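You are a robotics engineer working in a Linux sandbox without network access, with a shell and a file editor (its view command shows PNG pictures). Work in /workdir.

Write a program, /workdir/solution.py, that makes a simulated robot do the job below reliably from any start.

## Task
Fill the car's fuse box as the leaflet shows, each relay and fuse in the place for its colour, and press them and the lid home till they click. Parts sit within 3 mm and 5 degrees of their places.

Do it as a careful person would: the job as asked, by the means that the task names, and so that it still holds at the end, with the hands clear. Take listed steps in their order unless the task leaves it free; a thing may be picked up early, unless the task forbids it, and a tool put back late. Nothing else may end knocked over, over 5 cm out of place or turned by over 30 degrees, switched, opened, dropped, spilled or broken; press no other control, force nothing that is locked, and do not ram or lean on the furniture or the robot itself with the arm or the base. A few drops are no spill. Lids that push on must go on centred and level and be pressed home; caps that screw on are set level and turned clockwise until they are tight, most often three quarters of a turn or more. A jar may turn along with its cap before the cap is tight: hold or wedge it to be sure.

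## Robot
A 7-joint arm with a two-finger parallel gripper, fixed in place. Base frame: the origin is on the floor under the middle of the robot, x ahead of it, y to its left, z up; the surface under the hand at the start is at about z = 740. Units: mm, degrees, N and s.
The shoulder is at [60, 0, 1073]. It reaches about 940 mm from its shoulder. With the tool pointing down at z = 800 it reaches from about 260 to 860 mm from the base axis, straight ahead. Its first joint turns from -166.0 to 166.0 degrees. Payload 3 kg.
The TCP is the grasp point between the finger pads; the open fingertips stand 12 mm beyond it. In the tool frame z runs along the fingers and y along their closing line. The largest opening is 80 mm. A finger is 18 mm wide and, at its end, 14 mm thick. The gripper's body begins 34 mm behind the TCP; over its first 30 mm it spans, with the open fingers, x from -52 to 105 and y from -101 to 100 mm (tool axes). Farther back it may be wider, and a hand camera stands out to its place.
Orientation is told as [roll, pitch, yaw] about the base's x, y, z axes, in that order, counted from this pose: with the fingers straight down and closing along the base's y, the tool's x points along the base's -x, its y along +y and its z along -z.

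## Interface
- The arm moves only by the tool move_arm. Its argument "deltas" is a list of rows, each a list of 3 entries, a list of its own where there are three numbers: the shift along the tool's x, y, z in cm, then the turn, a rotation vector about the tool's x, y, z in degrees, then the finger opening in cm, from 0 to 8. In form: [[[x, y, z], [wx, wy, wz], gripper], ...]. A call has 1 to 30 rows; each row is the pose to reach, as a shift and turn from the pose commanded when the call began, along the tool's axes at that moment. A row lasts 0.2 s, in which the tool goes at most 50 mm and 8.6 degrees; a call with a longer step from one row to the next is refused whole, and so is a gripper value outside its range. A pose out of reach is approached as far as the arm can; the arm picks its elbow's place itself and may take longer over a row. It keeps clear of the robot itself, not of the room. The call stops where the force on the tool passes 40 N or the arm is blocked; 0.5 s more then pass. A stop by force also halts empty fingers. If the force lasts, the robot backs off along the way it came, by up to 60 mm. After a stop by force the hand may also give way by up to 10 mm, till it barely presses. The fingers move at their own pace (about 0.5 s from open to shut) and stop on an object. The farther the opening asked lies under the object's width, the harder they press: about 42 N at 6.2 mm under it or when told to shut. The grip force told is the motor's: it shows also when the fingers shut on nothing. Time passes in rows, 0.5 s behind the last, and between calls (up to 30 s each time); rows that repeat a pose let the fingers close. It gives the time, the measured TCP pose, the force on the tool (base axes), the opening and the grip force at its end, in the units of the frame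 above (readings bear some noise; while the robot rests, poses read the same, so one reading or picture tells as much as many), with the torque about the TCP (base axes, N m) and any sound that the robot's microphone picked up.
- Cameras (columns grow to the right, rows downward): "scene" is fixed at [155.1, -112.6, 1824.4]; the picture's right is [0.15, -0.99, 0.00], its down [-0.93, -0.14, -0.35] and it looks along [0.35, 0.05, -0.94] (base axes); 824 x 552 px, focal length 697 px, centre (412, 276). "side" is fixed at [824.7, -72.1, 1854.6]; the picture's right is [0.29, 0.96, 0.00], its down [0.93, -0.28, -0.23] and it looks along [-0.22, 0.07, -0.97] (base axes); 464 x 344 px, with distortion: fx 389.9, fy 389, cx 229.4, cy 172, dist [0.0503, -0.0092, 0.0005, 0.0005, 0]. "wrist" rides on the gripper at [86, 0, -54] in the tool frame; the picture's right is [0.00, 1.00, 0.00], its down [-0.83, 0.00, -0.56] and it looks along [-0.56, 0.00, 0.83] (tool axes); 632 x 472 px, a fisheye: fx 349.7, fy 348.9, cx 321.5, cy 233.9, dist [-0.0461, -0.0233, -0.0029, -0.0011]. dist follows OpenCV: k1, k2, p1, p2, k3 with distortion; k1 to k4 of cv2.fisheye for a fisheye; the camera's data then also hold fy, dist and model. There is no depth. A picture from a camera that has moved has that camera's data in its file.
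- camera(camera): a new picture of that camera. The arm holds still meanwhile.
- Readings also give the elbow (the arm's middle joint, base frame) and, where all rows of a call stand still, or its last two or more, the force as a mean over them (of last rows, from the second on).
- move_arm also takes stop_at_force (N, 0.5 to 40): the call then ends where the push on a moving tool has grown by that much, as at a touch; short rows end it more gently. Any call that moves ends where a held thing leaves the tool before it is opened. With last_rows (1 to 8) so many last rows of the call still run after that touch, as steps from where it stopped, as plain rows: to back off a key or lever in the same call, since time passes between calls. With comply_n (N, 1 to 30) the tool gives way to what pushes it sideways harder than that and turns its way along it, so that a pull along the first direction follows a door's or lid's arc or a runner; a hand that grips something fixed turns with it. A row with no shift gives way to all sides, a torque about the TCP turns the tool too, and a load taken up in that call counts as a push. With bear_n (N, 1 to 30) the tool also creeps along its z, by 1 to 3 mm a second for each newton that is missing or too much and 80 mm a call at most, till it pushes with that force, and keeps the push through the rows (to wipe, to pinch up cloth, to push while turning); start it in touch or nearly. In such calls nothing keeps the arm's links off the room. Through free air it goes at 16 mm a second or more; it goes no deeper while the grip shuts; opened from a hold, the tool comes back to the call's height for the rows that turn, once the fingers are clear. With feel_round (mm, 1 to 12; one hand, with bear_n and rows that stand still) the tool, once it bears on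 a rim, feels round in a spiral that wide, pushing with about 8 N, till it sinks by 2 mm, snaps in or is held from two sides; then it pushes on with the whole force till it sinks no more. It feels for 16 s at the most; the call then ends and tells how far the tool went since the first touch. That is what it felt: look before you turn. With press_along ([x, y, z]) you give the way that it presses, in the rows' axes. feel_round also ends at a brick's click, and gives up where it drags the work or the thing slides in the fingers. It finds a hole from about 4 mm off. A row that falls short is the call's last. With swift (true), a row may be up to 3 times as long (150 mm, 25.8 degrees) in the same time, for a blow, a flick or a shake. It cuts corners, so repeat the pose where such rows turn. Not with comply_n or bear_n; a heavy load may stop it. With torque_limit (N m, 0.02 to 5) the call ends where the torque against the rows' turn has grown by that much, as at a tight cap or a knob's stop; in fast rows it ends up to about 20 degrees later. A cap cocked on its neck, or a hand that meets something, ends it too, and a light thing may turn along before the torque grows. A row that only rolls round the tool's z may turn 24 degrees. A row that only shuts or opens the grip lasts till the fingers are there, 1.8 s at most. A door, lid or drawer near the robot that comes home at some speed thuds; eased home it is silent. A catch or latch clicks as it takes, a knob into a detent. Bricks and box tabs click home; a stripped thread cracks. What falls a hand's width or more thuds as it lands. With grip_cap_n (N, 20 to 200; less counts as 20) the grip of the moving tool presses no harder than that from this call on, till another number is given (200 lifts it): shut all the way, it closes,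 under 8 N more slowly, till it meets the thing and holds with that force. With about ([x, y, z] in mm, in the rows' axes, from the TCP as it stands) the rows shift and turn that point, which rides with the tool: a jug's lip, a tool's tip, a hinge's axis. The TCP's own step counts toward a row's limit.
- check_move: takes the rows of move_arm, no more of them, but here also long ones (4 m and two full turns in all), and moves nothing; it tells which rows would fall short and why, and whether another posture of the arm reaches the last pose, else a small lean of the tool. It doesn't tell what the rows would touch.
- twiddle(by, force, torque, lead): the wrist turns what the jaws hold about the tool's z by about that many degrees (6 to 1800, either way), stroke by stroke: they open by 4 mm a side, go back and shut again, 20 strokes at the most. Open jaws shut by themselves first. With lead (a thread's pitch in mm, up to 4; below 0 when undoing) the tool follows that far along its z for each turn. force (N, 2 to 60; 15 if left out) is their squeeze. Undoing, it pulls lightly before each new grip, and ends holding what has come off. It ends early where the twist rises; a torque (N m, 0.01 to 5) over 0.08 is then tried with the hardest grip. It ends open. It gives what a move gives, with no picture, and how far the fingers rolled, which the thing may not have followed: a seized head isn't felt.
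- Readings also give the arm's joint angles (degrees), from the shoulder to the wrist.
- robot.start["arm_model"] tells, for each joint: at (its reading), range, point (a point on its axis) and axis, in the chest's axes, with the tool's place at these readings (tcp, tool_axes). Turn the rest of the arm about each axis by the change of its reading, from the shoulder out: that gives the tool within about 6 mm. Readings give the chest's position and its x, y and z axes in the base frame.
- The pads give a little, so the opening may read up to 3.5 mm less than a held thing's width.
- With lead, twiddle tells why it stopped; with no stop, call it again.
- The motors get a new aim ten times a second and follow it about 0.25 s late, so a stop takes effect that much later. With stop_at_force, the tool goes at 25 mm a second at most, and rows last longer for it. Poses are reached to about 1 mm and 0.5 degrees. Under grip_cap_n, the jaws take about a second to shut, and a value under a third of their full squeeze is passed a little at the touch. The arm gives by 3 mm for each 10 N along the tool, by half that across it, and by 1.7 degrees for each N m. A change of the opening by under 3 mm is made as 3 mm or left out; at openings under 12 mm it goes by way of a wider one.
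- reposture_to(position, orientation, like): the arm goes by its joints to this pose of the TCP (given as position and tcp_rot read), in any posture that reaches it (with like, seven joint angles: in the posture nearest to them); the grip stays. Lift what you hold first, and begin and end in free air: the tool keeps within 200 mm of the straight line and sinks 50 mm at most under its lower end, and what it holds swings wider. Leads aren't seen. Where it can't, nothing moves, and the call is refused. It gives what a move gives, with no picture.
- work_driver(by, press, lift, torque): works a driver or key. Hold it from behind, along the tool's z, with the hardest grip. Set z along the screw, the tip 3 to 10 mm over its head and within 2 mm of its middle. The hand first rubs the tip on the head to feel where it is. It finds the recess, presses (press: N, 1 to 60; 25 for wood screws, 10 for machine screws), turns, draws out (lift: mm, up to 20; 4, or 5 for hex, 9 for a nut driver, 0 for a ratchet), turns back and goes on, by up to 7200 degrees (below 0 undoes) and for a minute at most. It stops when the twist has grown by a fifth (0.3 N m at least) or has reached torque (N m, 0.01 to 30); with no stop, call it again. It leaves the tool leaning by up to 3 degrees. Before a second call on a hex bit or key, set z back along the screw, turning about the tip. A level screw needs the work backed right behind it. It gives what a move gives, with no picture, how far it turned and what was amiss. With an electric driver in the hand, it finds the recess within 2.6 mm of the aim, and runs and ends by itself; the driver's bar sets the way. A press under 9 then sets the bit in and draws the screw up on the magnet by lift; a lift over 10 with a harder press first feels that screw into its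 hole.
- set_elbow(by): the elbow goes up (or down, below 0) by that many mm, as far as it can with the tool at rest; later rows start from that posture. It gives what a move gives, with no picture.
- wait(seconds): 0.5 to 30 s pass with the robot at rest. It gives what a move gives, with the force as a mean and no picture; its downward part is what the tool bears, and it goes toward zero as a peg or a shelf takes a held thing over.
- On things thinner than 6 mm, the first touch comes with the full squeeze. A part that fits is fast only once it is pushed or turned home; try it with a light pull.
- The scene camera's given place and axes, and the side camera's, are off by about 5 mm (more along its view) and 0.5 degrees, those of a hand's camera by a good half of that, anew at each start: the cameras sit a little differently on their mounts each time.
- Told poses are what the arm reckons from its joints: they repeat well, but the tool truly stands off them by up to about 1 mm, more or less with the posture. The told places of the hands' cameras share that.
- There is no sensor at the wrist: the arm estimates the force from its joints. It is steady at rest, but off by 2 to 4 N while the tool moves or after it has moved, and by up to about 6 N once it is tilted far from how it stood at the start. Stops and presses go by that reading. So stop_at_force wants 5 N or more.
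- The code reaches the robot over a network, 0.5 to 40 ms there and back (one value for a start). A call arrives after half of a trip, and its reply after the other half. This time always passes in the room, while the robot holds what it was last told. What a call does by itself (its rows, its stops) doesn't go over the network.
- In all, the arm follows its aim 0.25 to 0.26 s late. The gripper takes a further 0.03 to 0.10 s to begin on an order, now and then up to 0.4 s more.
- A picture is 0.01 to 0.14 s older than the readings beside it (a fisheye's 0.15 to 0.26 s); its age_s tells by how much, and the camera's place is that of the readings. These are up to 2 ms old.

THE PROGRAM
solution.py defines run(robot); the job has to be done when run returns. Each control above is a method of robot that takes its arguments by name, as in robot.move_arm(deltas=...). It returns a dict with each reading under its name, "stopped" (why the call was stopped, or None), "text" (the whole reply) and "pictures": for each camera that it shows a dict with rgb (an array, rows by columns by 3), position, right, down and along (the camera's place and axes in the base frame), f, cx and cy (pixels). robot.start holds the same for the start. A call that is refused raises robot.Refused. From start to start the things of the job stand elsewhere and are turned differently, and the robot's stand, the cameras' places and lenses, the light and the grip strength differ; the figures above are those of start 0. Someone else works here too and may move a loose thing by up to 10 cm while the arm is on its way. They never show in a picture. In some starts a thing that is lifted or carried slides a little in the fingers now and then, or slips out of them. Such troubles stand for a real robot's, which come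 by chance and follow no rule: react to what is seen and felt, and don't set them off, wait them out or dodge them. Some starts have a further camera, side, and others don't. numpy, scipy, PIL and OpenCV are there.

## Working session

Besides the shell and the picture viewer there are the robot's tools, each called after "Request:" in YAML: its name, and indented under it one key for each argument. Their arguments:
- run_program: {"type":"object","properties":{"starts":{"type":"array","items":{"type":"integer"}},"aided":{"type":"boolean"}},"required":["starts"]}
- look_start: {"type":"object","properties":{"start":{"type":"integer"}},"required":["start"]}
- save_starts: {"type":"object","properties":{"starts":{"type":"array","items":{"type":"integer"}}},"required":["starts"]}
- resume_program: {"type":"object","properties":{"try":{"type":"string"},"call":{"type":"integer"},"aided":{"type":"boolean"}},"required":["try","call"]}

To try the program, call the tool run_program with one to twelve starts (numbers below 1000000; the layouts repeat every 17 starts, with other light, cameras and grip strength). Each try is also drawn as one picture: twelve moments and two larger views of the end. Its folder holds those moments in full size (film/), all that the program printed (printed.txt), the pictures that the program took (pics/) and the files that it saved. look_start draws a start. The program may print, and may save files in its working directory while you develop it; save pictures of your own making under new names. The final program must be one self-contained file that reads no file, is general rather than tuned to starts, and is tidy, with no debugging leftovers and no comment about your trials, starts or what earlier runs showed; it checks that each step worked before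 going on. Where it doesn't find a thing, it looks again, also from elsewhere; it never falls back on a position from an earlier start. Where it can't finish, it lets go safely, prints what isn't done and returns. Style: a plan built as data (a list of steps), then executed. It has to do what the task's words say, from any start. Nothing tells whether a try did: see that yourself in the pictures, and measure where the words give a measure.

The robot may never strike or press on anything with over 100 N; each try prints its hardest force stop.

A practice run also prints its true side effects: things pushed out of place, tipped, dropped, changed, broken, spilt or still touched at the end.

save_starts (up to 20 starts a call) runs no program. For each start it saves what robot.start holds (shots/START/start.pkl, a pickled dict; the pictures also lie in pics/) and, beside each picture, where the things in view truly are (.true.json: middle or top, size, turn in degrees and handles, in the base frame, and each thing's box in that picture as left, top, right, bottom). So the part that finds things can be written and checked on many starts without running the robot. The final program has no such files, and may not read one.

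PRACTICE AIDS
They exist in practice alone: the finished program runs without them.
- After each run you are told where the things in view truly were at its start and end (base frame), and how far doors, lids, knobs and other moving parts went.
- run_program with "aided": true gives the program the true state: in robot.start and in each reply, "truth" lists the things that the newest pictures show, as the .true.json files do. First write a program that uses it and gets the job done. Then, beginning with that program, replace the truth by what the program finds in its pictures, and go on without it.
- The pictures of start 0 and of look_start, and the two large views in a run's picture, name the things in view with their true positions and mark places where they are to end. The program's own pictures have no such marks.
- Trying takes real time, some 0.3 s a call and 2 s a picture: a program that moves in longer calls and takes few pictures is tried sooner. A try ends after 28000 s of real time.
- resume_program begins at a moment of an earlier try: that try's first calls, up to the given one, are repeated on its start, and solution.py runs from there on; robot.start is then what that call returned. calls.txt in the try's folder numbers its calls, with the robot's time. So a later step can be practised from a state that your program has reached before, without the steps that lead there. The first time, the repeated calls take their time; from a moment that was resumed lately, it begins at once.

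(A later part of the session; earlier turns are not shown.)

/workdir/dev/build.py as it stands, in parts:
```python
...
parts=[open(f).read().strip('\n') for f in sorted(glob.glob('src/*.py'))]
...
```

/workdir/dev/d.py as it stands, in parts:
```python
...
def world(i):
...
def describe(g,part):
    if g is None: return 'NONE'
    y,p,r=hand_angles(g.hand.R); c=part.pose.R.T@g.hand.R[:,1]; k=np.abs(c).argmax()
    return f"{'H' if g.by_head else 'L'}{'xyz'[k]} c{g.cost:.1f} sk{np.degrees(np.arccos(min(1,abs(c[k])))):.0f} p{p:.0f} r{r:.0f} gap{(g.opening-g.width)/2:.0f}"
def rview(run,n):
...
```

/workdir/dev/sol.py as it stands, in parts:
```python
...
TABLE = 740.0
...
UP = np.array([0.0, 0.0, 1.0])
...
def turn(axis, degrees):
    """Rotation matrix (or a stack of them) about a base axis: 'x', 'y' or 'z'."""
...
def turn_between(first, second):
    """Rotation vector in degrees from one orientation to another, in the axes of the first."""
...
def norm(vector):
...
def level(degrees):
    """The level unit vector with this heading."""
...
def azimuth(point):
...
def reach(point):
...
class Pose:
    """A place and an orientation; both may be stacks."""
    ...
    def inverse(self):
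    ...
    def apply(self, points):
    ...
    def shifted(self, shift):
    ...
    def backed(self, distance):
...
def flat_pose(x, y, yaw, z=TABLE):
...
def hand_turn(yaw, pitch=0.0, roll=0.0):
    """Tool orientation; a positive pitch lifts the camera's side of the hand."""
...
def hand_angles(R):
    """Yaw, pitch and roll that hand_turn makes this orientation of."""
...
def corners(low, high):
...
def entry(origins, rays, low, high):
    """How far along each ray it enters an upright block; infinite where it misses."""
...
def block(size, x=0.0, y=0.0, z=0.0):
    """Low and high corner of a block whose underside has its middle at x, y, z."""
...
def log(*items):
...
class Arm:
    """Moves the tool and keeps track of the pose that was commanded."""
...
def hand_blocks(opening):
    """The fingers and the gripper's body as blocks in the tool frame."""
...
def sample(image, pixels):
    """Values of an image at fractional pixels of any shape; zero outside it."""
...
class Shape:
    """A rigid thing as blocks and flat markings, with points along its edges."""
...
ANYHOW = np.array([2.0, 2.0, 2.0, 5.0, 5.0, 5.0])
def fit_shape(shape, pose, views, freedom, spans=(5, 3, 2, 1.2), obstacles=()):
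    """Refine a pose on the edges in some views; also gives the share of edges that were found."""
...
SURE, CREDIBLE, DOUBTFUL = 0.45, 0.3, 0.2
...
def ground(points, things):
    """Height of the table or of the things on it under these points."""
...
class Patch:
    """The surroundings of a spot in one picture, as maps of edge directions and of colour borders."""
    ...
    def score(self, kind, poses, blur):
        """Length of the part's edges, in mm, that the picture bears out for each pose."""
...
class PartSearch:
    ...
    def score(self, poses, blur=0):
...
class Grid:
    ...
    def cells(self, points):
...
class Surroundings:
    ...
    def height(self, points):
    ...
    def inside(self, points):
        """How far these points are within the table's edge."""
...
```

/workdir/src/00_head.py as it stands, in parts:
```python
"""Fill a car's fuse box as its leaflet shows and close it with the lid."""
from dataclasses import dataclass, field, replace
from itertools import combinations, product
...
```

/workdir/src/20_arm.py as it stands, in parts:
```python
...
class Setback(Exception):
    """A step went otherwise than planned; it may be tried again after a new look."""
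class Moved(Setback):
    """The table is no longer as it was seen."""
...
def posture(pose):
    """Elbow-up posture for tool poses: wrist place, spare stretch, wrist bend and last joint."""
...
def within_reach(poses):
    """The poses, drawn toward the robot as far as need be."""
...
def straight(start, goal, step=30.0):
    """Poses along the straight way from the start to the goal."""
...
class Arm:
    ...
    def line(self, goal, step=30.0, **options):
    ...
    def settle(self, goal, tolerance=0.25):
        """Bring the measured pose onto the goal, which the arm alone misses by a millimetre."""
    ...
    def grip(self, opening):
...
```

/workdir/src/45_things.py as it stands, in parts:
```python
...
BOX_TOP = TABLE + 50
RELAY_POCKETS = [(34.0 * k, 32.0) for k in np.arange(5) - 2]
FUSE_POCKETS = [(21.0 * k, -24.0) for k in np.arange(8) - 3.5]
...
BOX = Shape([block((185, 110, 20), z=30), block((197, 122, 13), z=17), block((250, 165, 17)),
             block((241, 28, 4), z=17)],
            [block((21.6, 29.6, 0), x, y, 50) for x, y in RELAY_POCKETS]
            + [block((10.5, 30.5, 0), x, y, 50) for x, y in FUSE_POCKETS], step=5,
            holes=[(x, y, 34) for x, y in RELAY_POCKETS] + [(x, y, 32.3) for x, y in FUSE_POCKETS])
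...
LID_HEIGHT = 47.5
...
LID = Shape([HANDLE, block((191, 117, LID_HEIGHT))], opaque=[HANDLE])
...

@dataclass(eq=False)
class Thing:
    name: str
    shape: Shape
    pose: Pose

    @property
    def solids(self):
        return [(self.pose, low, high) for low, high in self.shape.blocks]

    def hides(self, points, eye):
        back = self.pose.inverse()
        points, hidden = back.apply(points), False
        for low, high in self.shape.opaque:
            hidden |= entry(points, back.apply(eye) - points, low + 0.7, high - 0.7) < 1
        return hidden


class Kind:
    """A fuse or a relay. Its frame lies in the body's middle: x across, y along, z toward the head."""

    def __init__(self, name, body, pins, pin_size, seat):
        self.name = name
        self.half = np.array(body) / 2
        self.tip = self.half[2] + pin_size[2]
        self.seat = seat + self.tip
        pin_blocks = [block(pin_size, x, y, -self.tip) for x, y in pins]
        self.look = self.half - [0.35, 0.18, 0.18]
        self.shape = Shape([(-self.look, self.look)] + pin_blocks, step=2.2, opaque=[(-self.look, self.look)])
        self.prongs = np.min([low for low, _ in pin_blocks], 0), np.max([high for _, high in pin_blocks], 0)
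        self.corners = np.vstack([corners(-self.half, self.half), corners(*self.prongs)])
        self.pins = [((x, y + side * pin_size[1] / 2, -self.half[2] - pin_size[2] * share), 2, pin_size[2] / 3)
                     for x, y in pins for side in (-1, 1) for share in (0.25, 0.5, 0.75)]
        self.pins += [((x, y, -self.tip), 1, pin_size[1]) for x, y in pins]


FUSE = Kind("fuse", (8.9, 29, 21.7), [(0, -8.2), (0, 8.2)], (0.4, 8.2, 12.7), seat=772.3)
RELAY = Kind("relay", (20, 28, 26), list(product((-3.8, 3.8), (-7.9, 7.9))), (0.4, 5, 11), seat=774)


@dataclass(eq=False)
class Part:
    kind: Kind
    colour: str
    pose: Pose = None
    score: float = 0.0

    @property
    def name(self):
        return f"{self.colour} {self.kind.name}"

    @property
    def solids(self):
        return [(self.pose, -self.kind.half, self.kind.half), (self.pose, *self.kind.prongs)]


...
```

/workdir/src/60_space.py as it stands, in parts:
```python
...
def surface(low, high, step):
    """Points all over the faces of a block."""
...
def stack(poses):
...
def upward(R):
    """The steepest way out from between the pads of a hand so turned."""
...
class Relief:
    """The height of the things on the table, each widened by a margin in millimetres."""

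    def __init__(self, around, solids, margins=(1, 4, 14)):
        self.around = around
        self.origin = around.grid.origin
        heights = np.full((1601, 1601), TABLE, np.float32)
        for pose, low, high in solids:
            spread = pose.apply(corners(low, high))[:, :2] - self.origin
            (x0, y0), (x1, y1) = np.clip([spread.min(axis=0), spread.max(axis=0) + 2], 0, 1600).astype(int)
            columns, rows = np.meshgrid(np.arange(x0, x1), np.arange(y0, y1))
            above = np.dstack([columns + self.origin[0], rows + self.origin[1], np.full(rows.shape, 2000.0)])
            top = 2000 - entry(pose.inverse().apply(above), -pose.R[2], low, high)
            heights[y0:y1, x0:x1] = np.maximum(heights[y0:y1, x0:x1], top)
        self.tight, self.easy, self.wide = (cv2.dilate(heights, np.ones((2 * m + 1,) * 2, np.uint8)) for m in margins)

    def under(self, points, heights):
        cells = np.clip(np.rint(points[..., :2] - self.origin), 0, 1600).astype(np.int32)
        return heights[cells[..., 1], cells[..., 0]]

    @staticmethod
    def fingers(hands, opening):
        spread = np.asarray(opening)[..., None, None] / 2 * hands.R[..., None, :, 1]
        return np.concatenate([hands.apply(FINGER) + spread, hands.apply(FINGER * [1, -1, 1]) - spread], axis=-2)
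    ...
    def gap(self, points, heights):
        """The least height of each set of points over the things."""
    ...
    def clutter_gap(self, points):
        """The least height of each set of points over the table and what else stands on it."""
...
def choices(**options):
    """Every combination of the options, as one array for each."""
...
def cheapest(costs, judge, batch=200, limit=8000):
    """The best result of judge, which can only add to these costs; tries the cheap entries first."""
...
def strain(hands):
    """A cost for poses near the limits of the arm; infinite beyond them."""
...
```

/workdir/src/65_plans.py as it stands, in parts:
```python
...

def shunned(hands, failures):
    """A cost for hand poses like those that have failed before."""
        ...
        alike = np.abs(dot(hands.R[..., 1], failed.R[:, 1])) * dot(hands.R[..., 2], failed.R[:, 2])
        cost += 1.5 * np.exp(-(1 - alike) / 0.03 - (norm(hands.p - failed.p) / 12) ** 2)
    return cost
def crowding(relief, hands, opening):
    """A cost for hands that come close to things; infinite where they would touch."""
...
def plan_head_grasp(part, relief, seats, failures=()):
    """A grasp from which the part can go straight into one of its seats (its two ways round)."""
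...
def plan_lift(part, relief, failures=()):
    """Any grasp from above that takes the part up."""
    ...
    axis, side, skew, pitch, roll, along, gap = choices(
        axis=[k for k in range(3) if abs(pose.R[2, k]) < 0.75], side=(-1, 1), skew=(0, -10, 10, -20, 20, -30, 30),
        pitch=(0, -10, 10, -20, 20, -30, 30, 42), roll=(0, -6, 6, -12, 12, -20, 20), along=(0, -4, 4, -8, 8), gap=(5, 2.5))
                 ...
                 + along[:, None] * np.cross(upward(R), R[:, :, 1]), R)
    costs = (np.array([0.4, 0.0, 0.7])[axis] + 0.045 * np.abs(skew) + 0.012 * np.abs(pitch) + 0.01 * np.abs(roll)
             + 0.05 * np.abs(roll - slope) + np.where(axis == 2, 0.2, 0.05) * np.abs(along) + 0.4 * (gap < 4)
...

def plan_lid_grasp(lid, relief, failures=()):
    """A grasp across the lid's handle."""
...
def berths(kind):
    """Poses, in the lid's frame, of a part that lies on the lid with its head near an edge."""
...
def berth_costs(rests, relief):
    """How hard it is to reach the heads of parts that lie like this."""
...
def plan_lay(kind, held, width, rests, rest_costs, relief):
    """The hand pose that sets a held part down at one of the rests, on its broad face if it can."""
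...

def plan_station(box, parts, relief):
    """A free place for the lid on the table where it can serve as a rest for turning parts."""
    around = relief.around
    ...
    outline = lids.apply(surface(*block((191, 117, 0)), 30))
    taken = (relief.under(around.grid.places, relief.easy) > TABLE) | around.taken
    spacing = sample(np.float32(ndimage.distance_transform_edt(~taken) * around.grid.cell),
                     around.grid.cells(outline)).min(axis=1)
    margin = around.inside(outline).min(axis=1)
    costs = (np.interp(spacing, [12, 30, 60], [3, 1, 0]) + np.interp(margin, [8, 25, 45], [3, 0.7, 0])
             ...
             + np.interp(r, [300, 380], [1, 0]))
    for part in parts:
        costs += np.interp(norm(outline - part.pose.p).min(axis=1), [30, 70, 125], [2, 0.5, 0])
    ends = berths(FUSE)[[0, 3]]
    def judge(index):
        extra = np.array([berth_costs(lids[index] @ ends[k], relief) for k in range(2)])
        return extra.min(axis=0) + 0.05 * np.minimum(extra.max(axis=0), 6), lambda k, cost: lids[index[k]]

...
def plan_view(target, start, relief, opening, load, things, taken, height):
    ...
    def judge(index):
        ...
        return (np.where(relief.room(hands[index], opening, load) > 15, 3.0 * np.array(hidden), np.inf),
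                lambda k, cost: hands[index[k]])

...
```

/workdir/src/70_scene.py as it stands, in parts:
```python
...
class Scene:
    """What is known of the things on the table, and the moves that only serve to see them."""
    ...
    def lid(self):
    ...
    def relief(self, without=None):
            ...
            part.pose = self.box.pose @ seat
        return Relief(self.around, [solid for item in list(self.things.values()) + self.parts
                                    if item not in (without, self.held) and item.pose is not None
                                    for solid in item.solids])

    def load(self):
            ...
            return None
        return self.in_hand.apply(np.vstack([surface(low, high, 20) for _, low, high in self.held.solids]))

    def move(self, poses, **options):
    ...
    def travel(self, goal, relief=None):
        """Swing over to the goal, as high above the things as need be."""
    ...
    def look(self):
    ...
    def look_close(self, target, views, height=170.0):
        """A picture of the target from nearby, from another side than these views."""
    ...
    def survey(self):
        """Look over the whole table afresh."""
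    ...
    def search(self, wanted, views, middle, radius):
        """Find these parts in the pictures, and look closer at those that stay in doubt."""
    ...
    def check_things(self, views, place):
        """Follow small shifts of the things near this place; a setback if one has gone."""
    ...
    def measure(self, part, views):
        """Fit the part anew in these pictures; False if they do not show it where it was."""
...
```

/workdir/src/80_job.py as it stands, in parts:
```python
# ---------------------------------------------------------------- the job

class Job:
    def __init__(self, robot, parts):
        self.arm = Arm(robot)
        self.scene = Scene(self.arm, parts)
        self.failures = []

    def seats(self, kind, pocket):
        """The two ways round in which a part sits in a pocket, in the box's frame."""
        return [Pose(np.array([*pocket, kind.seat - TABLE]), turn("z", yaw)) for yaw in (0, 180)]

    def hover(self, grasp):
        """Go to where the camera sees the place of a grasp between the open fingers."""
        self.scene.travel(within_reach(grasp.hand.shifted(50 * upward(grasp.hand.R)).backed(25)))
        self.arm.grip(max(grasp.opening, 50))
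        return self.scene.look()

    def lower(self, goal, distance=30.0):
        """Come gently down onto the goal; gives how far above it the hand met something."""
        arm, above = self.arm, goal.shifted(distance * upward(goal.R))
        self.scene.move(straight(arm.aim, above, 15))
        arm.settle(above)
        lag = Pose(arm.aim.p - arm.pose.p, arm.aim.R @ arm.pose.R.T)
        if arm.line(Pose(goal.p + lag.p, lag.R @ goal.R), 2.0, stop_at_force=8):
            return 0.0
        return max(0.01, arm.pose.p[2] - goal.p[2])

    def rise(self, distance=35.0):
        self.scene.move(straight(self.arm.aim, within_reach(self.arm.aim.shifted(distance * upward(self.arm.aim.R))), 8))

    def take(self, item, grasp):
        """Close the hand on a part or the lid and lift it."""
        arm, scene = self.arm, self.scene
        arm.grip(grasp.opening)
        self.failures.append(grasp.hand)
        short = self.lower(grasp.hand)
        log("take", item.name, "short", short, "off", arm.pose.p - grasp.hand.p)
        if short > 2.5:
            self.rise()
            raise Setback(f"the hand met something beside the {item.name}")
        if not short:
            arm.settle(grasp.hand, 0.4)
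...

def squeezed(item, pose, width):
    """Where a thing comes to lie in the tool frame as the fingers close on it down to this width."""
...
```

View /workdir/v/a.png

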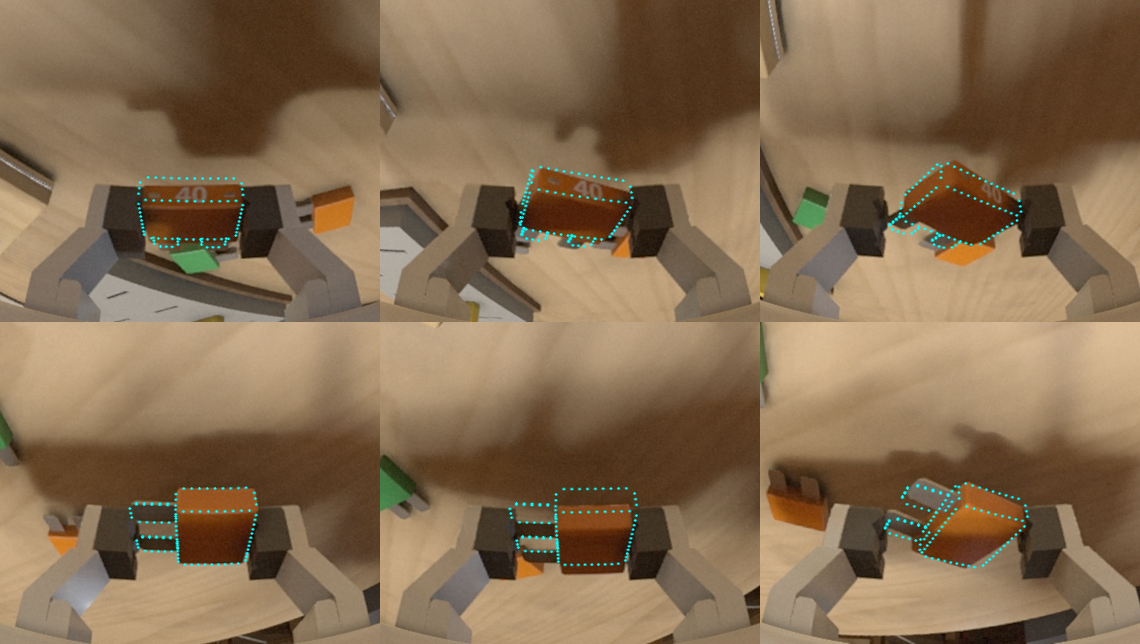

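```bash
cd /workdir; python3 - <<'EOF'
s=open('src/45_things.py').read()
i=s.index('@dataclass(eq=False)\nclass Thing'); j=s.index('class Kind')
s=s[:i]+'''class Item:
    """Anything with a shape and a pose."""

    def hides(self, points, eye):
        back = self.pose.inverse()
        points, hidden = back.apply(points), False
        for low, high in self.shape.opaque:
            hidden |= entry(points, back.apply(eye) - points, low + 0.7, high - 0.7) < 1
        return hidden


@dataclass(eq=False)
class Thing(Item):
    name: str
    shape: Shape
    pose: Pose

    @property
    def blocks(self):
        return self.shape.blocks


'''+s[j:]
s=s.replace("class Part:","class Part(Item):")
s=s.replace('''    @property
    def solids(self):
        return [(self.pose, -self.kind.half, self.kind.half), (self.pose, *self.kind.prongs)]
''','''    @property
    def shape(self):
        return self.kind.shape

    @property
    def blocks(self):
        return [(-self.kind.half, self.kind.half), self.kind.prongs]
''')
open('src/45_things.py','w').write(s)

s=open('src/60_space.py').read()
s=s.replace("def __init__(self, around, solids, margins=(1, 4, 14)):","def __init__(self, around, items, margins=(1, 4, 14)):")
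s=s.replace("        for pose, low, high in solids:","        for pose, (low, high) in [(item.pose, shape) for item in items for shape in item.blocks]:")
s=s.replace('''    @staticmethod
    def fingers(''','''    def spacing(self, points):
        """How far these points are from the nearest thing on the table."""
        grid = self.around.grid
        taken = (self.under(grid.places, self.easy) > TABLE) | self.around.taken
        return sample(np.float32(ndimage.distance_transform_edt(~taken) * grid.cell), grid.cells(points))

    @staticmethod
    def fingers(''')
open('src/60_space.py','w').write(s)

s=open('src/65_plans.py').read()
s=s.replace('''    taken = (relief.under(around.grid.places, relief.easy) > TABLE) | around.taken
    spacing = sample(np.float32(ndimage.distance_transform_edt(~taken) * around.grid.cell),
                     around.grid.cells(outline)).min(axis=1)
''','''    spacing = relief.spacing(outline).min(axis=1)
''')
s=s.replace("skew=(0, -10, 10, -20, 20, -30, 30),","skew=np.arange(-40, 41, 10),").replace("0.045 * np.abs(skew)","0.03 * np.abs(skew)").replace("np.array([0.4, 0.0, 0.7])","np.array([0.4, 0.0, 0.4])")
s=s.replace('''def plan_lid_grasp(''','''@dataclass
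class Drag:
    """Shut fingers on top of a part, and the shift that draws it into the open."""
    hand: Pose
    shift: np.ndarray
    cost: float


def plan_drag(part, relief, failures=()):
    """A way to slide a part that the fingers cannot get round to where they can."""
    kind, pose = part.kind, part.pose
    bearing, length = choices(bearing=np.arange(0, 360, 10), length=(20, 35, 50, 70, 95))
    shifts = length[:, None] * level(bearing)
    outline = pose.apply(np.vstack([surface(low + np.minimum(2, (high - low) / 2), high - np.minimum(2, (high - low) / 2), 7)
                                    for low, high in part.blocks]))
    swept = outline + shifts[:, None, None] * np.linspace(0.1, 1, 10)[:, None, None]
    blocked = np.mean(relief.under(swept, relief.tight) > swept[..., 2] + 1, axis=-1).max(axis=-1)
    smothered = np.mean(relief.around.height(swept[:, 3:]) > TABLE + 1, axis=(1, 2))
    ends = pose.p + shifts
    way_costs = (np.interp(relief.spacing(ends), [12, 25, 42], [3, 0.8, 0]) + 40 * blocked + 6 * smothered + 0.006 * length
                 + np.interp(reach(ends), [770, 860], [0, 1]) + np.where(relief.around.inside(ends) > 45, 0, np.inf))
    way, yaw, pitch, roll = choices(way=np.argsort(way_costs)[:24], yaw=np.arange(0, 360, 15),
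                                    pitch=(0, -12, 12, -22, 22, -32, 32), roll=(0, -8, 8))
    way, R = way.astype(int), hand_turn(yaw, pitch, roll)
    tips = corners(*block((18, 28, 0), z=12)) @ np.swapaxes(R, 1, 2)
    weights = np.exp(-(tips[..., 2:] - tips[..., 2:].min(axis=1, keepdims=True)))
    top = pose.p + kind.half[np.argmax(np.abs(pose.R[2]))] / np.abs(pose.R[2]).max() * UP
    hands = Pose(top - (tips * weights).sum(axis=1) / weights.sum(axis=1), R)
    costs = (1.4 + way_costs[way] + 0.012 * np.abs(pitch) + 0.04 * np.abs(roll) + strain(hands)
             + strain(hands.shifted(shifts[way])) + shunned(hands, failures))

    def judge(index):
        extra = np.max([crowding(relief, hands[index].shifted(share * shifts[way[index]]), 0.0)
                        for share in np.linspace(0, 1, 5)], axis=0)
        return extra, lambda k, cost: Drag(hands[index[k]], shifts[way[index[k]]], cost)

    return cheapest(costs, judge, batch=100, limit=3000)


def plan_seating(kind, held, width, seats, relief):
    """Which of its two ways round the held part can be pushed home in, if any."""
    hands = stack(seats) @ held.inverse()
    steady = (abs(width + 0.8 - 2 * kind.half[1]) < 1.2 and abs(held.R[1, 1]) > 0.99 and held.R[2, 2] < -0.85)
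    fingers, body = relief.fingers(hands, width + 5), relief.body(hands)
    free = (relief.gap(fingers, relief.tight) > -0.8) & (relief.gap(body, relief.easy) > 1) & (relief.clutter_gap(body) > 0)
    costs = np.where(free & steady, strain(hands) + 0.5 * (hands.R[:, :, 0] @ seats[0].R[:, 0] < 0), np.inf)
    return int(np.argmin(costs)) if np.isfinite(costs.min()) else None


def plan_lid_grasp(''')
s=s.replace("def plan_station(box, parts, relief):","def plan_station(box, parts, relief, held, failures=()):")
s=s.replace('''    for part in parts:
        costs +=''','''    hands = stack([lids @ Pose(np.zeros(3), turn("z", flip)) @ held.inverse() for flip in (0, 180)])
    strains = strain(hands)
    flips = np.argmin(strains, axis=0)
    hands = hands[flips, np.arange(len(flips))]
    costs += strains.min(axis=0) + shunned(hands, failures, 80)
    for part in parts:
        costs +=''')
s=s.replace("lambda k, cost: lids[index[k]]","lambda k, cost: hands[index[k]]")
s=s.replace('''"""A free place for the lid on the table where it can serve as a rest for turning parts."""''','''"""The hand pose that sets the held lid down where it can serve as a rest for turning parts."""''')
s=s.replace("def shunned(hands, failures):","def shunned(hands, failures, radius=12.0):").replace("failed.p) / 12)","failed.p) / radius)")
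open('src/65_plans.py','w').write(s)

s=open('src/70_scene.py').read()
s=s.replace('''        return Relief(self.around, [solid for item in list(self.things.values()) + self.parts
                                    if item not in (without, self.held) and item.pose is not None
                                    for solid in item.solids])''','''        return Relief(self.around, [item for item in list(self.things.values()) + self.parts
                                    if item not in (without, self.held) and item.pose is not None])''')
s=s.replace("for _, low, high in self.held.solids]","for low, high in self.held.blocks]")
s+='''
    def locate(self, part, views):
        """Bring the part and its neighbours up to date with close pictures; search if it has gone."""
        self.check_things(views, part.pose.p)
        if not self.measure(part, views):
            place = part.pose.p
            views[:] = views[-1:]
            for _ in range(3):
                views.append(self.look_close(place, views, 260.0))
            self.check_things(views, place)
            self.search([part], views, place, 190)
            raise (Setback if part.score > CREDIBLE else Moved)(f"the {part.name} was not where it had been")

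    def measure_held(self, view):
        """Fit the held thing's pose in the fingers."""
        seen = copy(view)
        seen.camera = view.hand.inverse() @ view.camera
        seen.clear = np.ones_like(view.clear)
        fingers = Thing("hand", Shape(hand_blocks(view.opening + 1.5), step=40), Pose(np.zeros(3), np.eye(3)))
        item, pose = self.held, self.in_hand
        if item is not self.lid:
            patch = Patch(seen, pose.p, item.colour, self.wood, [])
            x, z, tilt = choices(x=np.arange(-9, 9.1, 0.75), z=np.arange(-6, 12.1, 0.75), tilt=np.arange(-30, 31, 3))
            trials = Pose(pose.p + np.stack([x, 0 * x, z], axis=1), turn("y", tilt) @ pose.R)
            scores = patch.score(item.kind, trials, 0) / (7 * item.kind.half.sum())
            k = np.argmax(scores - 0.012 * np.hypot(x, z) - 0.003 * np.abs(tilt))
            log("  held coarse", x[k], z[k], tilt[k], scores[k])
            pose = trials[k]
        freedom = np.array([1.0, 0.3, 1.0, 1.0, 3.0, 1.0])
        pose, quality = fit_shape(item.shape, pose, [seen], freedom, (4, 2, 1.2) if item is self.lid else (1.2, 0.8), [fingers])
        log("  held", item.name, quality, pose.p, "change", pose.p - self.in_hand.p,
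            Rotation.from_matrix(pose.R @ self.in_hand.R.T).as_rotvec(degrees=True))
        self.in_hand = pose
        item.pose = view.hand @ pose

    def sight_box(self, view):
        """The box's pose as this one picture shows it, so that the camera's own errors cancel."""
        self.check_things([view], self.box.pose.p)
        hiding = list(self.seated) + [self.held]
        pose, quality = fit_shape(BOX, self.box.pose, [view], np.array([2, 2, 2, 0.3, 0.3, 1]), (2, 1.2, 0.8), hiding)
        log("  box", quality, pose.p - self.box.pose.p, turn_between(self.box.pose.R, pose.R))
        return pose

    def standing_proud(self, part, seat, view):
        """By how much the picture shows a part above its seat."""
        rises = np.arange(-2, 14.1, 0.5)
        patch = Patch(view, seat.p, part.colour, self.wood, [self.box] + list(self.seated))
        scores = patch.score(part.kind, Pose(seat.p + rises[:, None] * UP, np.repeat(seat.R[None], len(rises), axis=0)), 0)
        log("  proud", rises[np.argmax(scores)], scores.max() / (7 * part.kind.half.sum()))
        return rises[np.argmax(scores)]
'''
open('src/70_scene.py','w').write(s)
s=open('src/00_head.py').read()
s=s.replace("from dataclasses","from copy import copy\nfrom dataclasses")
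open('src/00_head.py','w').write(s)

s=open('src/80_job.py').read()
sq=s[s.index('def squeezed'):]
open('src/80_job.py','w').write('''# ---------------------------------------------------------------- the job

'''+sq+'''

class Job:
    """The moves that handle things. Each step is called again until it says that it is done."""

    def __init__(self, robot, parts):
        self.arm = Arm(robot)
        self.scene = Scene(self.arm, parts)
        self.failures = []
        self.in_work = None
        self.stale = True

    # ---- small moves

    def hover(self, hand, opening):
        """Look at the place of a grasp between the open fingers."""
        self.scene.travel(within_reach(hand.shifted(50 * upward(hand.R)).backed(25)))
        self.arm.grip(max(opening, 50))
        return self.scene.look()

    def line_up(self, goal):
        if norm(goal.p - self.arm.aim.p) > 70 or norm(turn_between(self.arm.aim.R, goal.R)) > 10:
            self.scene.travel(goal)
        else:
            self.scene.move(straight(self.arm.aim, goal, 15))
        self.arm.settle(goal)

    def ease(self, goal, force=8.0):
        """Come gently onto the goal; gives how far above it the hand met something."""
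        arm = self.arm
        goal_aim = Pose(goal.p + arm.aim.p - arm.pose.p, arm.aim.R @ arm.pose.R.T @ goal.R)
        return 0.0 if arm.line(goal_aim, 2.0, stop_at_force=force) else max(0.01, arm.pose.p[2] - goal.p[2])

    def lower(self, goal, distance=30.0):
        self.line_up(goal.shifted(distance * upward(goal.R)))
        return self.ease(goal)

    def rise(self, distance=35.0):
        aim = self.arm.aim
        self.scene.move(straight(aim, within_reach(aim.shifted(distance * upward(aim.R))), 8))

    def take(self, item, grasp):
        """Close the hand on a part or the lid and lift it."""
        arm, scene = self.arm, self.scene
        arm.grip(grasp.opening)
        self.failures.append(grasp.hand)
        short = self.lower(grasp.hand)
        log("take", item.name, "head" if grasp.by_head else "lift", grasp.cost, np.array(hand_angles(grasp.hand.R)).round(),
            "short", short, "off", arm.pose.p - grasp.hand.p)
        if short > 2.5:
            self.rise()
            raise Setback(f"the hand met something beside the {item.name}")
        if not short:
            arm.settle(grasp.hand, 0.4)
        arm.grip(0)
        log("  width", arm.width, "for", grasp.width, arm.force)
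        if arm.width < 5:
            arm.grip(grasp.opening)
            self.rise()
            raise Setback(f"the fingers missed the {item.name}")
        scene.held, scene.in_hand = item, squeezed(item, arm.pose.inverse() @ item.pose, arm.width)
        self.rise()
        self.failures.pop()

    def let_go(self, opening):
        scene = self.scene
        scene.held.pose = self.arm.pose @ scene.in_hand
        scene.held = None
        self.arm.grip(opening)
        self.rise()

    def press(self, home, catch):
        """Push the held thing down to its home, working it round if it catches; True once it has clicked."""
        arm = self.arm
        lag = arm.aim.p - arm.pose.p
        lag[2] = 0
        heard, turned = len(arm.sounds), arm.aim.R

        def beyond(depth, offset=0.0):
            return Pose(home.p + lag + offset - depth * (UP + 0.27 * level(azimuth(home.p))), turned)

        def clicked():
            log("  press", arm.pose.p - home.p, arm.force, arm.width, arm.sounds[heard:], arm.reading["stopped"])
            return any("snap" in sound or "click" in sound for sound in arm.sounds[heard:])

        self.scene.move(straight(arm.aim, beyond(9 - catch), 1.2) + [beyond(9 - catch)])
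        for radius in (1.2, 2.0, 2.8, 3.6):
            if clicked() or arm.pose.p[2] < home.p[2] + 1:
                break
            self.scene.move([beyond(9 - catch, radius * level(angle)) for angle in np.arange(0, 391, 30)]
                            + [beyond(9 - catch)])
        if clicked() or arm.pose.p[2] < home.p[2] + catch - 2:
            self.scene.move(straight(arm.aim, beyond(9), 1.2) + [beyond(9)])
        done = clicked()
        arm.line(Pose(arm.pose.p + 0.5 * UP, turned), 2.0)
        log("  eased", arm.pose.p - home.p, arm.force, (home.inverse() @ arm.pose).p)
        return done

    def recover(self):
        """After a setback: get clear, and note whether the held thing has been lost."""
        arm, scene = self.arm, self.scene
        if scene.held is not None and arm.width < 5:
            item, scene.held = scene.held, None
            place = (arm.pose @ scene.in_hand).p
            item.pose = Pose(np.append(place[:2], ground(place, scene.standing) + 8), item.pose.R)
            self.stale |= item is scene.lid
        if arm.aim.p[2] < 900:
            arm.line(within_reach(arm.aim.shifted(30 * upward(arm.aim.R))), 8)

    # ---- parts

    def seats(self, kind, pocket):
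        """The two ways round in which a part sits in a pocket, in the box's frame."""
        return [Pose(np.array([*pocket, kind.seat - TABLE]), turn("z", yaw)) for yaw in (0, 180)]

    def plan_for(self, part, pocket):
        """The best next move for a loose part: take it by the head, lift it anyhow or drag it."""
        relief = self.scene.relief(without=part)
        seats = [self.scene.box.pose @ seat for seat in self.seats(part.kind, pocket)]
        plans = [plan_head_grasp(part, relief, seats, self.failures)]
        if plans[0] is None or plans[0].cost > 3.0:
            plans = [plans[0] and replace(plans[0], cost=plans[0].cost - 2), plan_lift(part, relief, self.failures)]
            if plans[1] is None or plans[1].cost > 1.5:
                plans.append(plan_drag(part, relief, self.failures))
        return min((plan for plan in plans if plan), key=lambda plan: plan.cost, default=None)

    def pick(self, part, pocket):
        scene = self.scene
        views = [scene.look_close(part.pose.p, [])]
        scene.locate(part, views)
        plan = self.plan_for(part, pocket)
        if plan:
            views.append(self.hover(plan.hand, getattr(plan, "opening", 0)))
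            scene.locate(part, views)
        for other in scene.loose:
            if other is not part and other.pose is not None and norm(other.pose.p - part.pose.p) < 60:
                scene.measure(other, views)
        plan = self.plan_for(part, pocket)
        if plan is None:
            raise Moved(f"there is no way to get at the {part.name}")
        if isinstance(plan, Drag):
            self.drag(part, plan)
        else:
            self.take(part, plan)

    def drag(self, part, plan):
        arm = self.arm
        arm.grip(0)
        self.failures.append(plan.hand)
        short = self.lower(plan.hand.shifted(-7 * UP))
        log("drag", part.name, plan.cost, plan.shift, np.array(hand_angles(plan.hand.R)).round(), "short", short)
        if 0 < short < 13:
            start = arm.aim.shifted(-3 * UP)
            arm.line(start, 1.0)
            sink = max(0.0, part.pose.p[2] - part.kind.half[0] - TABLE) if abs(part.pose.R[2, 0]) > 0.7 else 0.0
            arm.line(start.shifted(plan.shift - min(sink, 4) * UP), 4.0, stop_at_force=14)
            log("  dragged", arm.pose.p - start.p, arm.force, arm.reading["stopped"])
            part.pose = part.pose.shifted(0.9 * (arm.pose.p - start.p) * [1, 1, 0])
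        self.rise()
        arm.grip(50)

    def lay(self, part):
        """Set the held part down on the lid, from where the hand can take it by the head."""
        arm, scene = self.arm, self.scene

        def plan():
            relief, rests = scene.relief(), scene.lid.pose @ berths(part.kind)
            release = plan_lay(part.kind, scene.in_hand, arm.width, rests, berth_costs(rests, relief), relief)
            if release is None:
                raise Setback(f"there is no place to lay the {part.name}")
            return release

        scene.travel(plan().hand.shifted(45 * UP))
        view = scene.look()
        scene.check_things([view], scene.lid.pose.p)
        scene.measure_held(view)
        release = plan()
        short = self.lower(release.hand, 16)
        log("lay", part.name, release.cost, np.array(hand_angles(release.hand.R)).round(), "short", short)
        self.let_go(release.opening)

    def insert(self, part, pocket):
        """Push the held part into its pocket; None if the hand does not hold it the right way for that."""
        arm, scene = self.arm, self.scene
        seats, box = self.seats(part.kind, pocket), scene.box.pose
        clear = BOX_TOP + 7 - (part.kind.seat - part.kind.tip)
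        for attempt in range(5):
            way = plan_seating(part.kind, scene.in_hand, arm.width, [scene.box.pose @ seat for seat in seats], scene.relief())
            if way is None:
                return self.lay(part)
            seat = box @ seats[way]
            home = Pose(seat.p, turn("z", seat.yaw)) @ scene.in_hand.inverse()
            above = home.shifted(clear * UP)
            settled = attempt and norm(above.p - arm.pose.p) < 2.5 and norm(turn_between(arm.pose.R, above.R)) < 2.5
            if attempt:
                self.line_up(above)
            else:
                scene.travel(above.shifted(12 * UP))
                self.line_up(above)
            if settled:
                break
            view = scene.look()
            scene.measure_held(view)
            box = scene.sight_box(view)
        log("insert", part.name, np.array(hand_angles(home.R)).round(), home.p)
        if self.ease(home.shifted(12 * UP)):
            raise Setback(f"the {part.name} met the rim of its pocket")
        arm.settle(home.shifted(12 * UP))
        done = self.press(home, 5.0)
        self.let_go(arm.width + 8)
        view = scene.look()
        seat = scene.sight_box(view) @ seats[way]
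        proud = scene.standing_proud(part, seat, view)
        if done and proud < 3:
            scene.seated[part] = seats[way]
        else:
            part.pose = seat.shifted(proud * UP)
            raise Setback(f"the {part.name} is not home")

    # ---- the steps

    def fit(self, kind, colour, pocket):
        scene = self.scene
        if scene.held is not None:
            self.insert(scene.held, pocket)
        else:
            if self.in_work is None or self.in_work.pose is None:
                found = [part for part in scene.loose if (part.kind, part.colour) == (kind, colour) and part.pose]
                if not found:
                    raise Moved(f"no {colour} {kind.name} is to be seen")
                self.in_work = min(found, key=lambda part: getattr(self.plan_for(part, pocket), "cost", np.inf))
            self.pick(self.in_work, pocket)
        if self.in_work in scene.seated:
            self.in_work = None
            return True
        return False

    def take_lid(self):
        scene = self.scene

        def plan():
            grasp = plan_lid_grasp(scene.lid, scene.relief(), self.failures)
            if grasp is None:
                raise Moved("the lid's handle is out of reach")
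            return grasp

        views = [scene.look_close(scene.lid.pose.apply(LID_HEIGHT * UP), [], 200.0)]
        views.append(self.hover(plan().hand, 0))
        scene.check_things(views, scene.lid.pose.p)
        scene.lid.pose, quality = fit_shape(LID, scene.lid.pose, views, ANYHOW, (3, 2, 1.2))
        log("lid", quality, scene.lid.pose.p, scene.lid.pose.R[2])
        self.take(scene.lid, plan())

    def park_lid(self):
        scene = self.scene
        if scene.held is None:
            self.take_lid()

        def plan():
            hand = plan_station(scene.box, [part for part in scene.loose if part.pose], scene.relief(), scene.in_hand, self.failures)
            if hand is None:
                raise Moved("there is no free place for the lid")
            return hand

        scene.measure_held(scene.look())
        hand = plan()
        station = hand @ scene.in_hand
        scene.travel(hand.shifted(30 * UP))
        scene.measure_held(scene.look())
        hand = station @ scene.in_hand.inverse()
        short = self.lower(hand.shifted(-3 * UP), 20)
        log("park", station.p, station.yaw, "short", short)
        if short > 8:
            self.failures.append(hand)
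            raise Setback("the lid met something where it was to stand")
        self.let_go(30)
        scene.lid.pose = flat_pose(*scene.lid.pose.p[:2], scene.lid.pose.yaw)
        return True

    def close_lid(self):
        arm, scene = self.arm, self.scene
        if scene.held is None:
            self.take_lid()
        box = scene.box.pose
        for attempt in range(5):
            homes = stack([flat_pose(*box.p[:2], box.yaw + flip, box.p[2] + 31) for flip in (0, 180)]) @ scene.in_hand.inverse()
            home = homes[np.argmin(strain(homes) + 0.001 * np.abs(posture(homes)[3]))]
            above = home.shifted(48 * UP)
            settled = attempt and norm(above.p - arm.pose.p) < 2.5 and norm(turn_between(arm.pose.R, above.R)) < 1.5
            if not attempt:
                scene.travel(above.shifted(10 * UP))
            self.line_up(above)
            if settled:
                break
            view = scene.look()
            scene.measure_held(view)
            box = scene.sight_box(view)
        short = self.ease(home)
        log("close", home.p, "short", short)
        done = self.press(home, max(short, 3.0))
        self.let_go(30)
        if not done:
            raise Setback("the lid did not click")
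        return True

    def withdraw(self):
        self.arm.grip(80)
        self.rise(120)
        return True


@dataclass(frozen=True)
class Step:
    title: str
    action: object
    arguments: tuple = ()


RELAYS = ["white", "black", "blue", "black", "green"]
FUSES = ["blue", "orange", "yellow", "green", "yellow", "red", "green", "orange"]
FILLING = ([(RELAY, colour, pocket) for colour, pocket in zip(RELAYS, RELAY_POCKETS)]
           + [(FUSE, colour, pocket) for colour, pocket in zip(FUSES, FUSE_POCKETS)])
PLAN = ([Step("stand the lid on the table as a rest", Job.park_lid)]
        + [Step(f"press the {colour} {kind.name} home", Job.fit, (kind, colour, pocket)) for kind, colour, pocket in FILLING]
        + [Step("press the lid home", Job.close_lid), Step("take the hand away", Job.withdraw)])


def run(robot):
    job = Job(robot, [Part(kind, colour) for kind, colour, _ in FILLING])
    for number, step in enumerate(PLAN):
        log("=====", step.title)
        for _ in range(16):
            try:
                if job.stale:
                    job.scene.survey()
                    job.stale = False
                if step.action(job, *step.arguments):
                    break
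            except Setback as setback:
                print(f"{step.title}: {setback}")
                log("!!!!!", setback)
                job.stale |= isinstance(setback, Moved)
                job.recover()
        else:
            print("Not done: " + "; ".join(step.title for step in PLAN[number:]))
            return
    print("Done.")
''')
EOF
sed -i 's/hiding = list(self.seated) + \[self.held\]/hiding = list(self.seated) + [self.held] * (self.held is not None)/' src/70_scene.py
python3 dev/build.py; cd dev;  export OMP_NUM_THREADS=1 OPENBLAS_NUM_THREADS=1
python3 - <<'EOF'
s=open('d.py').read()
s=s.replace("    if g is None: return 'NONE'\n","    if g is None: return 'NONE'\n    if isinstance(g,Drag): return f'D c{g.cost:.1f} {g.shift[:2].round()} p{hand_angles(g.hand.R)[1]:.0f}'\n")
open('d.py','w').write(s)
EOF
cat > t15.py <<'EOF'
from d import *
for i in eval(sys.argv[1]):
    S,th,P=world(i); box=th[0]; t0=time.time(); out=[]
    J=Job.__new__(Job); J.failures=[]; J.scene=sc=Scene(None,P); sc.around=S; sc.things={'box':box,'a':th[1],'b':th[2]}
    for kind,col,pocket in FILLING:
        c=[(J.plan_for(p,pocket),p) for p in sc.loose if p.name==f'{col} {kind.name}']
        g,part=min(c,key=lambda x:x[0].cost if x[0] else 99); txt=describe(g,part); p0=part.pose.p
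        for _ in range(3):
            if not isinstance(g,Drag): break
            part.pose=part.pose.shifted(.9*g.shift); J.failures.append(g.hand); g=J.plan_for(part,pocket); txt+=' > '+describe(g,part)
        if 'D' in txt or g is None or g.cost>1.8: out.append(f"   {part.name} {p0.round()} {txt}")
        sc.seated[part]=J.seats(kind,pocket)[0]
    print(i,round(time.time()-t0)); print('\n'.join(out),flush=True)
EOF
(python3 t15.py "range(0,9)" > /tmp/a.txt 2>&1 & python3 t15.py "range(9,17)" > /tmp/b.txt 2>&1; wait); cat /tmp/a.txt /tmp/b.txt | grep .
echo 'import sys; sys.path.insert(0,"/workdir/dev")
from hooks import run' > ../solution.py
```

```text
0 4
1 5
2 5
   red fuse [427. 727. 745.] D c2.9 [35.  0.] p22 > Ly c2.1 sk20 p20 r0 gap5
3 11
   green fuse [701.  51. 744.] D c1.6 [20.  0.] p0 > Ly c0.1 sk0 p10 r0 gap5
   green fuse [597. 245. 744.] D c2.3 [-66.  24.] p0 > Lz c0.4 sk0 p0 r0 gap5
4 12
   orange fuse [232. 657. 746.] D c1.6 [-12. -33.] p0 > Ly c0.0 sk1 p0 r0 gap5
   yellow fuse [411. 719. 746.] Ly c2.6 sk20 p-10 r0 gap2
   green fuse [383. 766. 744.] Ly c2.2 sk20 p20 r0 gap5
5 15
   blue fuse [173. 795. 746.] D c2.5 [-82. -48.] p-12 > Ly c0.6 sk1 p0 r0 gap5
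   yellow fuse [209. 824. 749.] D c4.4 [70.  0.] p-22 > D c3.6 [ 10. -17.] p22 > D c3.5 [-10.  17.] p-22 > D c3.8 [ 10. -17.] p-22
   green fuse [358. 710. 744.] D c1.9 [34. -6.] p0 > Lz c1.3 sk10 p-10 r0 gap5
6 10
   blue fuse [495. 537. 749.] D c2.6 [61. 35.] p12 > Lz c1.0 sk6 p10 r6 gap5
   yellow fuse [461. 502. 749.] D c1.8 [-35. -61.] p0 > Lz c0.7 sk1 p20 r0 gap5
7 7
   yellow fuse [562. 223. 748.] D c1.6 [-22. -27.] p0 > Ly c0.2 sk5 p0 r0 gap5
8 13
   red fuse [643. 282. 750.] D c2.0 [95.  0.] p0 > Lz c0.4 sk0 p0 r0 gap5
   orange fuse [586.  68. 744.] D c2.4 [-95.   0.] p12 > Lz c0.8 sk10 p10 r0 gap5
9 17
   blue fuse [259. 795. 750.] Ly c2.7 sk5 p-10 r-6 gap5
   yellow fuse [376. 774. 744.] D c2.8 [19.  7.] p32 > D c3.0 [-15.  13.] p32 > D c3.0 [ 15. -13.] p32 > D c3.6 [-17.  10.] p32
   red fuse [394. 634. 748.] Ly c3.0 sk40 p10 r0 gap5
   green fuse [314. 821. 744.] D c5.3 [ 61. -35.] p32 > D c3.3 [ 15. -13.] p-22 > D c3.6 [20.  0.] p32 > D c3.3 [-19.   7.] p32
10 6
   yellow fuse [636.  21. 746.] Lz c1.9 sk20 p0 r6 gap5
11 3
12 12
   yellow fuse [374. 537. 744.] D c2.8 [-73. -61.] p0 > Ly c0.0 sk0 p0 r0 gap5
13 4
14 16
   yellow fuse [ 612. -371.  744.] D c1.6 [ 12. -33.] p0 > Ly c0.0 sk0 p0 r0 gap5
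   green fuse [ 477. -286.  749.] D c1.9 [-22.  27.] p22 > Lz c0.9 sk0 p42 r0 gap5
15 4
16 8
   yellow fuse [751.  95. 744.] D c1.7 [33. 12.] p0 > Lz c0.5 sk0 p10 r0 gap5
```

Request:
run_program:
  starts: [17,18]
  aided: true

```text
start 17: the program ran to its end; ended at 780 s after 591 calls; force stops 0; side effects: none; picture: runs/018_start17/film.png
truly, at the start (base frame, mm): fuse box middle [605.0, 20.0, 765.0], turned -90.0 degrees; blue fuse middle [695.0, 279.0, 748.0], turned -3.0 degrees; orange fuse middle [456.0, 261.0, 744.0], turned -33.0 degrees; yellow fuse middle [645.0, 220.0, 767.0], turned -90.0 degrees; green fuse middle [524.0, 241.0, 744.0], turned -141.0 degrees; yellow fuse middle [585.0, 300.0, 767.0], turned -90.0 degrees; red fuse middle [645.0, 340.0, 767.0], turned -90.0 degrees; green fuse middle [695.0, 383.0, 744.0], turned 170.0 degrees; orange fuse middle [459.0, 173.0, 744.0], turned 27.0 degrees; white relay middle [489.0, -332.0, 750.0], turned -16.0 degrees; black relay middle [555.0, -165.0, 768.0], turned -90.0 degrees; blue relay middle [733.0, -133.0, 756.0], turned 68.0 degrees; black relay middle [498.0, -380.0, 750.0], turned 162.0 degrees; green relay middle [555.0, -265.0, 768.0], turned -90.0 degrees; clear lid middle [713.0, -335.0, 777.0], turned -127.0 degrees; relay stand middle [630.0, -265.0, 750.0], turned -90.0 degrees
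truly, at the end (base frame, mm): fuse box middle [600.0, 22.0, 765.0], turned -88.0 degrees; blue fuse middle [695.0, 279.0, 748.0], turned -3.0 degrees; orange fuse middle [456.0, 261.0, 744.0], turned -33.0 degrees; yellow fuse middle [645.0, 220.0, 767.0], turned -90.0 degrees; green fuse middle [524.0, 241.0, 744.0], turned -141.0 degrees; yellow fuse middle [585.0, 300.0, 767.0], turned -90.0 degrees; red fuse middle [645.0, 340.0, 767.0], turned -90.0 degrees; green fuse middle [695.0, 383.0, 744.0], turned 170.0 degrees; orange fuse middle [459.0, 173.0, 744.0], turned 27.0 degrees; white relay middle [631.0, 91.0, 793.0], turned -88.0 degrees; black relay middle [324.0, 464.0, 798.0], turned 134.0 degrees; blue relay middle [733.0, -133.0, 756.0], turned 68.0 degrees; black relay middle [498.0, -380.0, 750.0], turned 162.0 degrees; green relay middle [555.0, -265.0, 768.0], turned -90.0 degrees; clear lid middle [396.0, 449.0, 772.0], turned -166.0 degrees; fuse stand middle [615.0, 280.0, 751.0], turned -90.0 degrees
press the white relay home: the white relay was not where it had been
press the white relay home: the fingers missed the white relay
press the white relay home: the white relay was not where it had been
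press the white relay home: the white relay was not where it had been
press the white relay home: the white relay is not home
press the white relay home: the white relay is not home
press the black relay home: the black relay is not home
press the black relay home: the black relay is not home
press the black relay home: the black relay is not home
press the black relay home: the black relay is not home
Not done: press the black relay home; press the blue relay home; press the black relay home; press the green relay home; press the blue fuse home; press the orange fuse home; press the yellow fuse home; press the green fuse home; press the yellow fuse home; press the red fuse home; press the green fuse home; press the orange fuse home; press the lid home; take the hand away

start 18: the program ran to its end; ended at 94 s after 74 calls; force stops 0; side effects: none; picture: runs/018_start18/film.png
truly, at the start (base frame, mm): fuse box middle [491.0, 397.0, 765.0], turned 26.0 degrees; blue fuse middle [285.0, 506.0, 744.0], turned -170.0 degrees; orange fuse middle [215.0, 630.0, 744.0], turned -145.0 degrees; yellow fuse middle [370.0, 479.0, 747.0], turned -65.0 degrees; green fuse middle [279.0, 619.0, 767.0], turned -45.0 degrees; yellow fuse middle [364.0, 708.0, 744.0], turned 115.0 degrees; red fuse middle [473.0, 567.0, 744.0], turned -29.0 degrees; green fuse middle [411.0, 651.0, 744.0], turned -177.0 degrees; orange fuse middle [364.0, 534.0, 767.0], turned -45.0 degrees; white relay middle [734.0, 26.0, 750.0], turned -26.0 degrees; black relay middle [564.0, 232.0, 750.0], turned 94.0 degrees; blue relay middle [683.0, 345.0, 758.0], turned 136.0 degrees; black relay middle [674.0, 93.0, 750.0], turned 99.0 degrees; green relay middle [688.0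, 175.0, 768.0], turned -44.0 degrees; clear lid middle [843.0, 243.0, 780.0], turned -150.0 degrees; relay stand middle [740.0, 229.0, 750.0], turned -44.0 degrees
truly, at the end (base frame, mm): fuse box middle [491.0, 397.0, 765.0], turned 26.0 degrees; blue fuse middle [285.0, 506.0, 744.0], turned -170.0 degrees; orange fuse middle [215.0, 630.0, 744.0], turned -145.0 degrees; yellow fuse middle [370.0, 479.0, 747.0], turned -65.0 degrees; green fuse middle [279.0, 619.0, 767.0], turned -45.0 degrees; yellow fuse middle [364.0, 708.0, 744.0], turned 115.0 degrees; red fuse middle [473.0, 567.0, 744.0], turned -29.0 degrees; green fuse middle [411.0, 651.0, 744.0], turned -177.0 degrees; orange fuse middle [364.0, 534.0, 767.0], turned -45.0 degrees; white relay middle [734.0, 26.0, 750.0], turned -26.0 degrees; black relay middle [564.0, 232.0, 750.0], turned 94.0 degrees; blue relay middle [683.0, 345.0, 758.0], turned 136.0 degrees; black relay middle [674.0, 93.0, 750.0], turned 99.0 degrees; green relay middle [688.0, 175.0, 768.0], turned -44.0 degrees; clear lid middle [843.0, 243.0, 780.0], turned -150.0 degrees; fuse stand middle [343.0, 598.0, 751.0], turned -45.0 degrees
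stand the lid on the table as a rest: the arm stopped on its way (out of reach)
stand the lid on the table as a rest: the arm stopped on its way (out of reach)
stand the lid on the table as a rest: the arm stopped on its way (out of reach)
stand the lid on the table as a rest: the arm stopped on its way (out of reach)
stand the lid on the table as a rest: the arm stopped on its way (out of reach)
stand the lid on the table as a rest: the arm stopped on its way (out of reach)
stand the lid on the table as a rest: the arm stopped on its way (out of reach)
stand the lid on the table as a rest: the arm stopped on its way (out of reach)
stand the lid on the table as a rest: the arm stopped on its way (out of reach)
stand the lid on the table as a rest: the arm stopped on its way (out of reach)
stand the lid on the table as a rest: the arm stopped on its way (out of reach)
stand the lid on the table as a rest: the arm stopped on its way (out of reach)
stand the lid on the table as a rest: the arm stopped on its way (out of reach)
stand the lid on the table as a rest: the arm stopped on its way (out of reach)
stand the lid on the table as a rest: the arm stopped on its way (out of reach)
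stand the lid on the table as a rest: the arm stopped on its way (out of reach)
Not done: stand the lid on the table as a rest; press the white relay home; press the black relay home; press the blue relay home; press the black relay home; press the green relay home; press the blue fuse home; press the orange fuse home; press the yellow fuse home; press the green fuse home; press the yellow fuse home; press the red fuse home; press the green fuse home; press the orange fuse home; press the lid home; take the hand away
```

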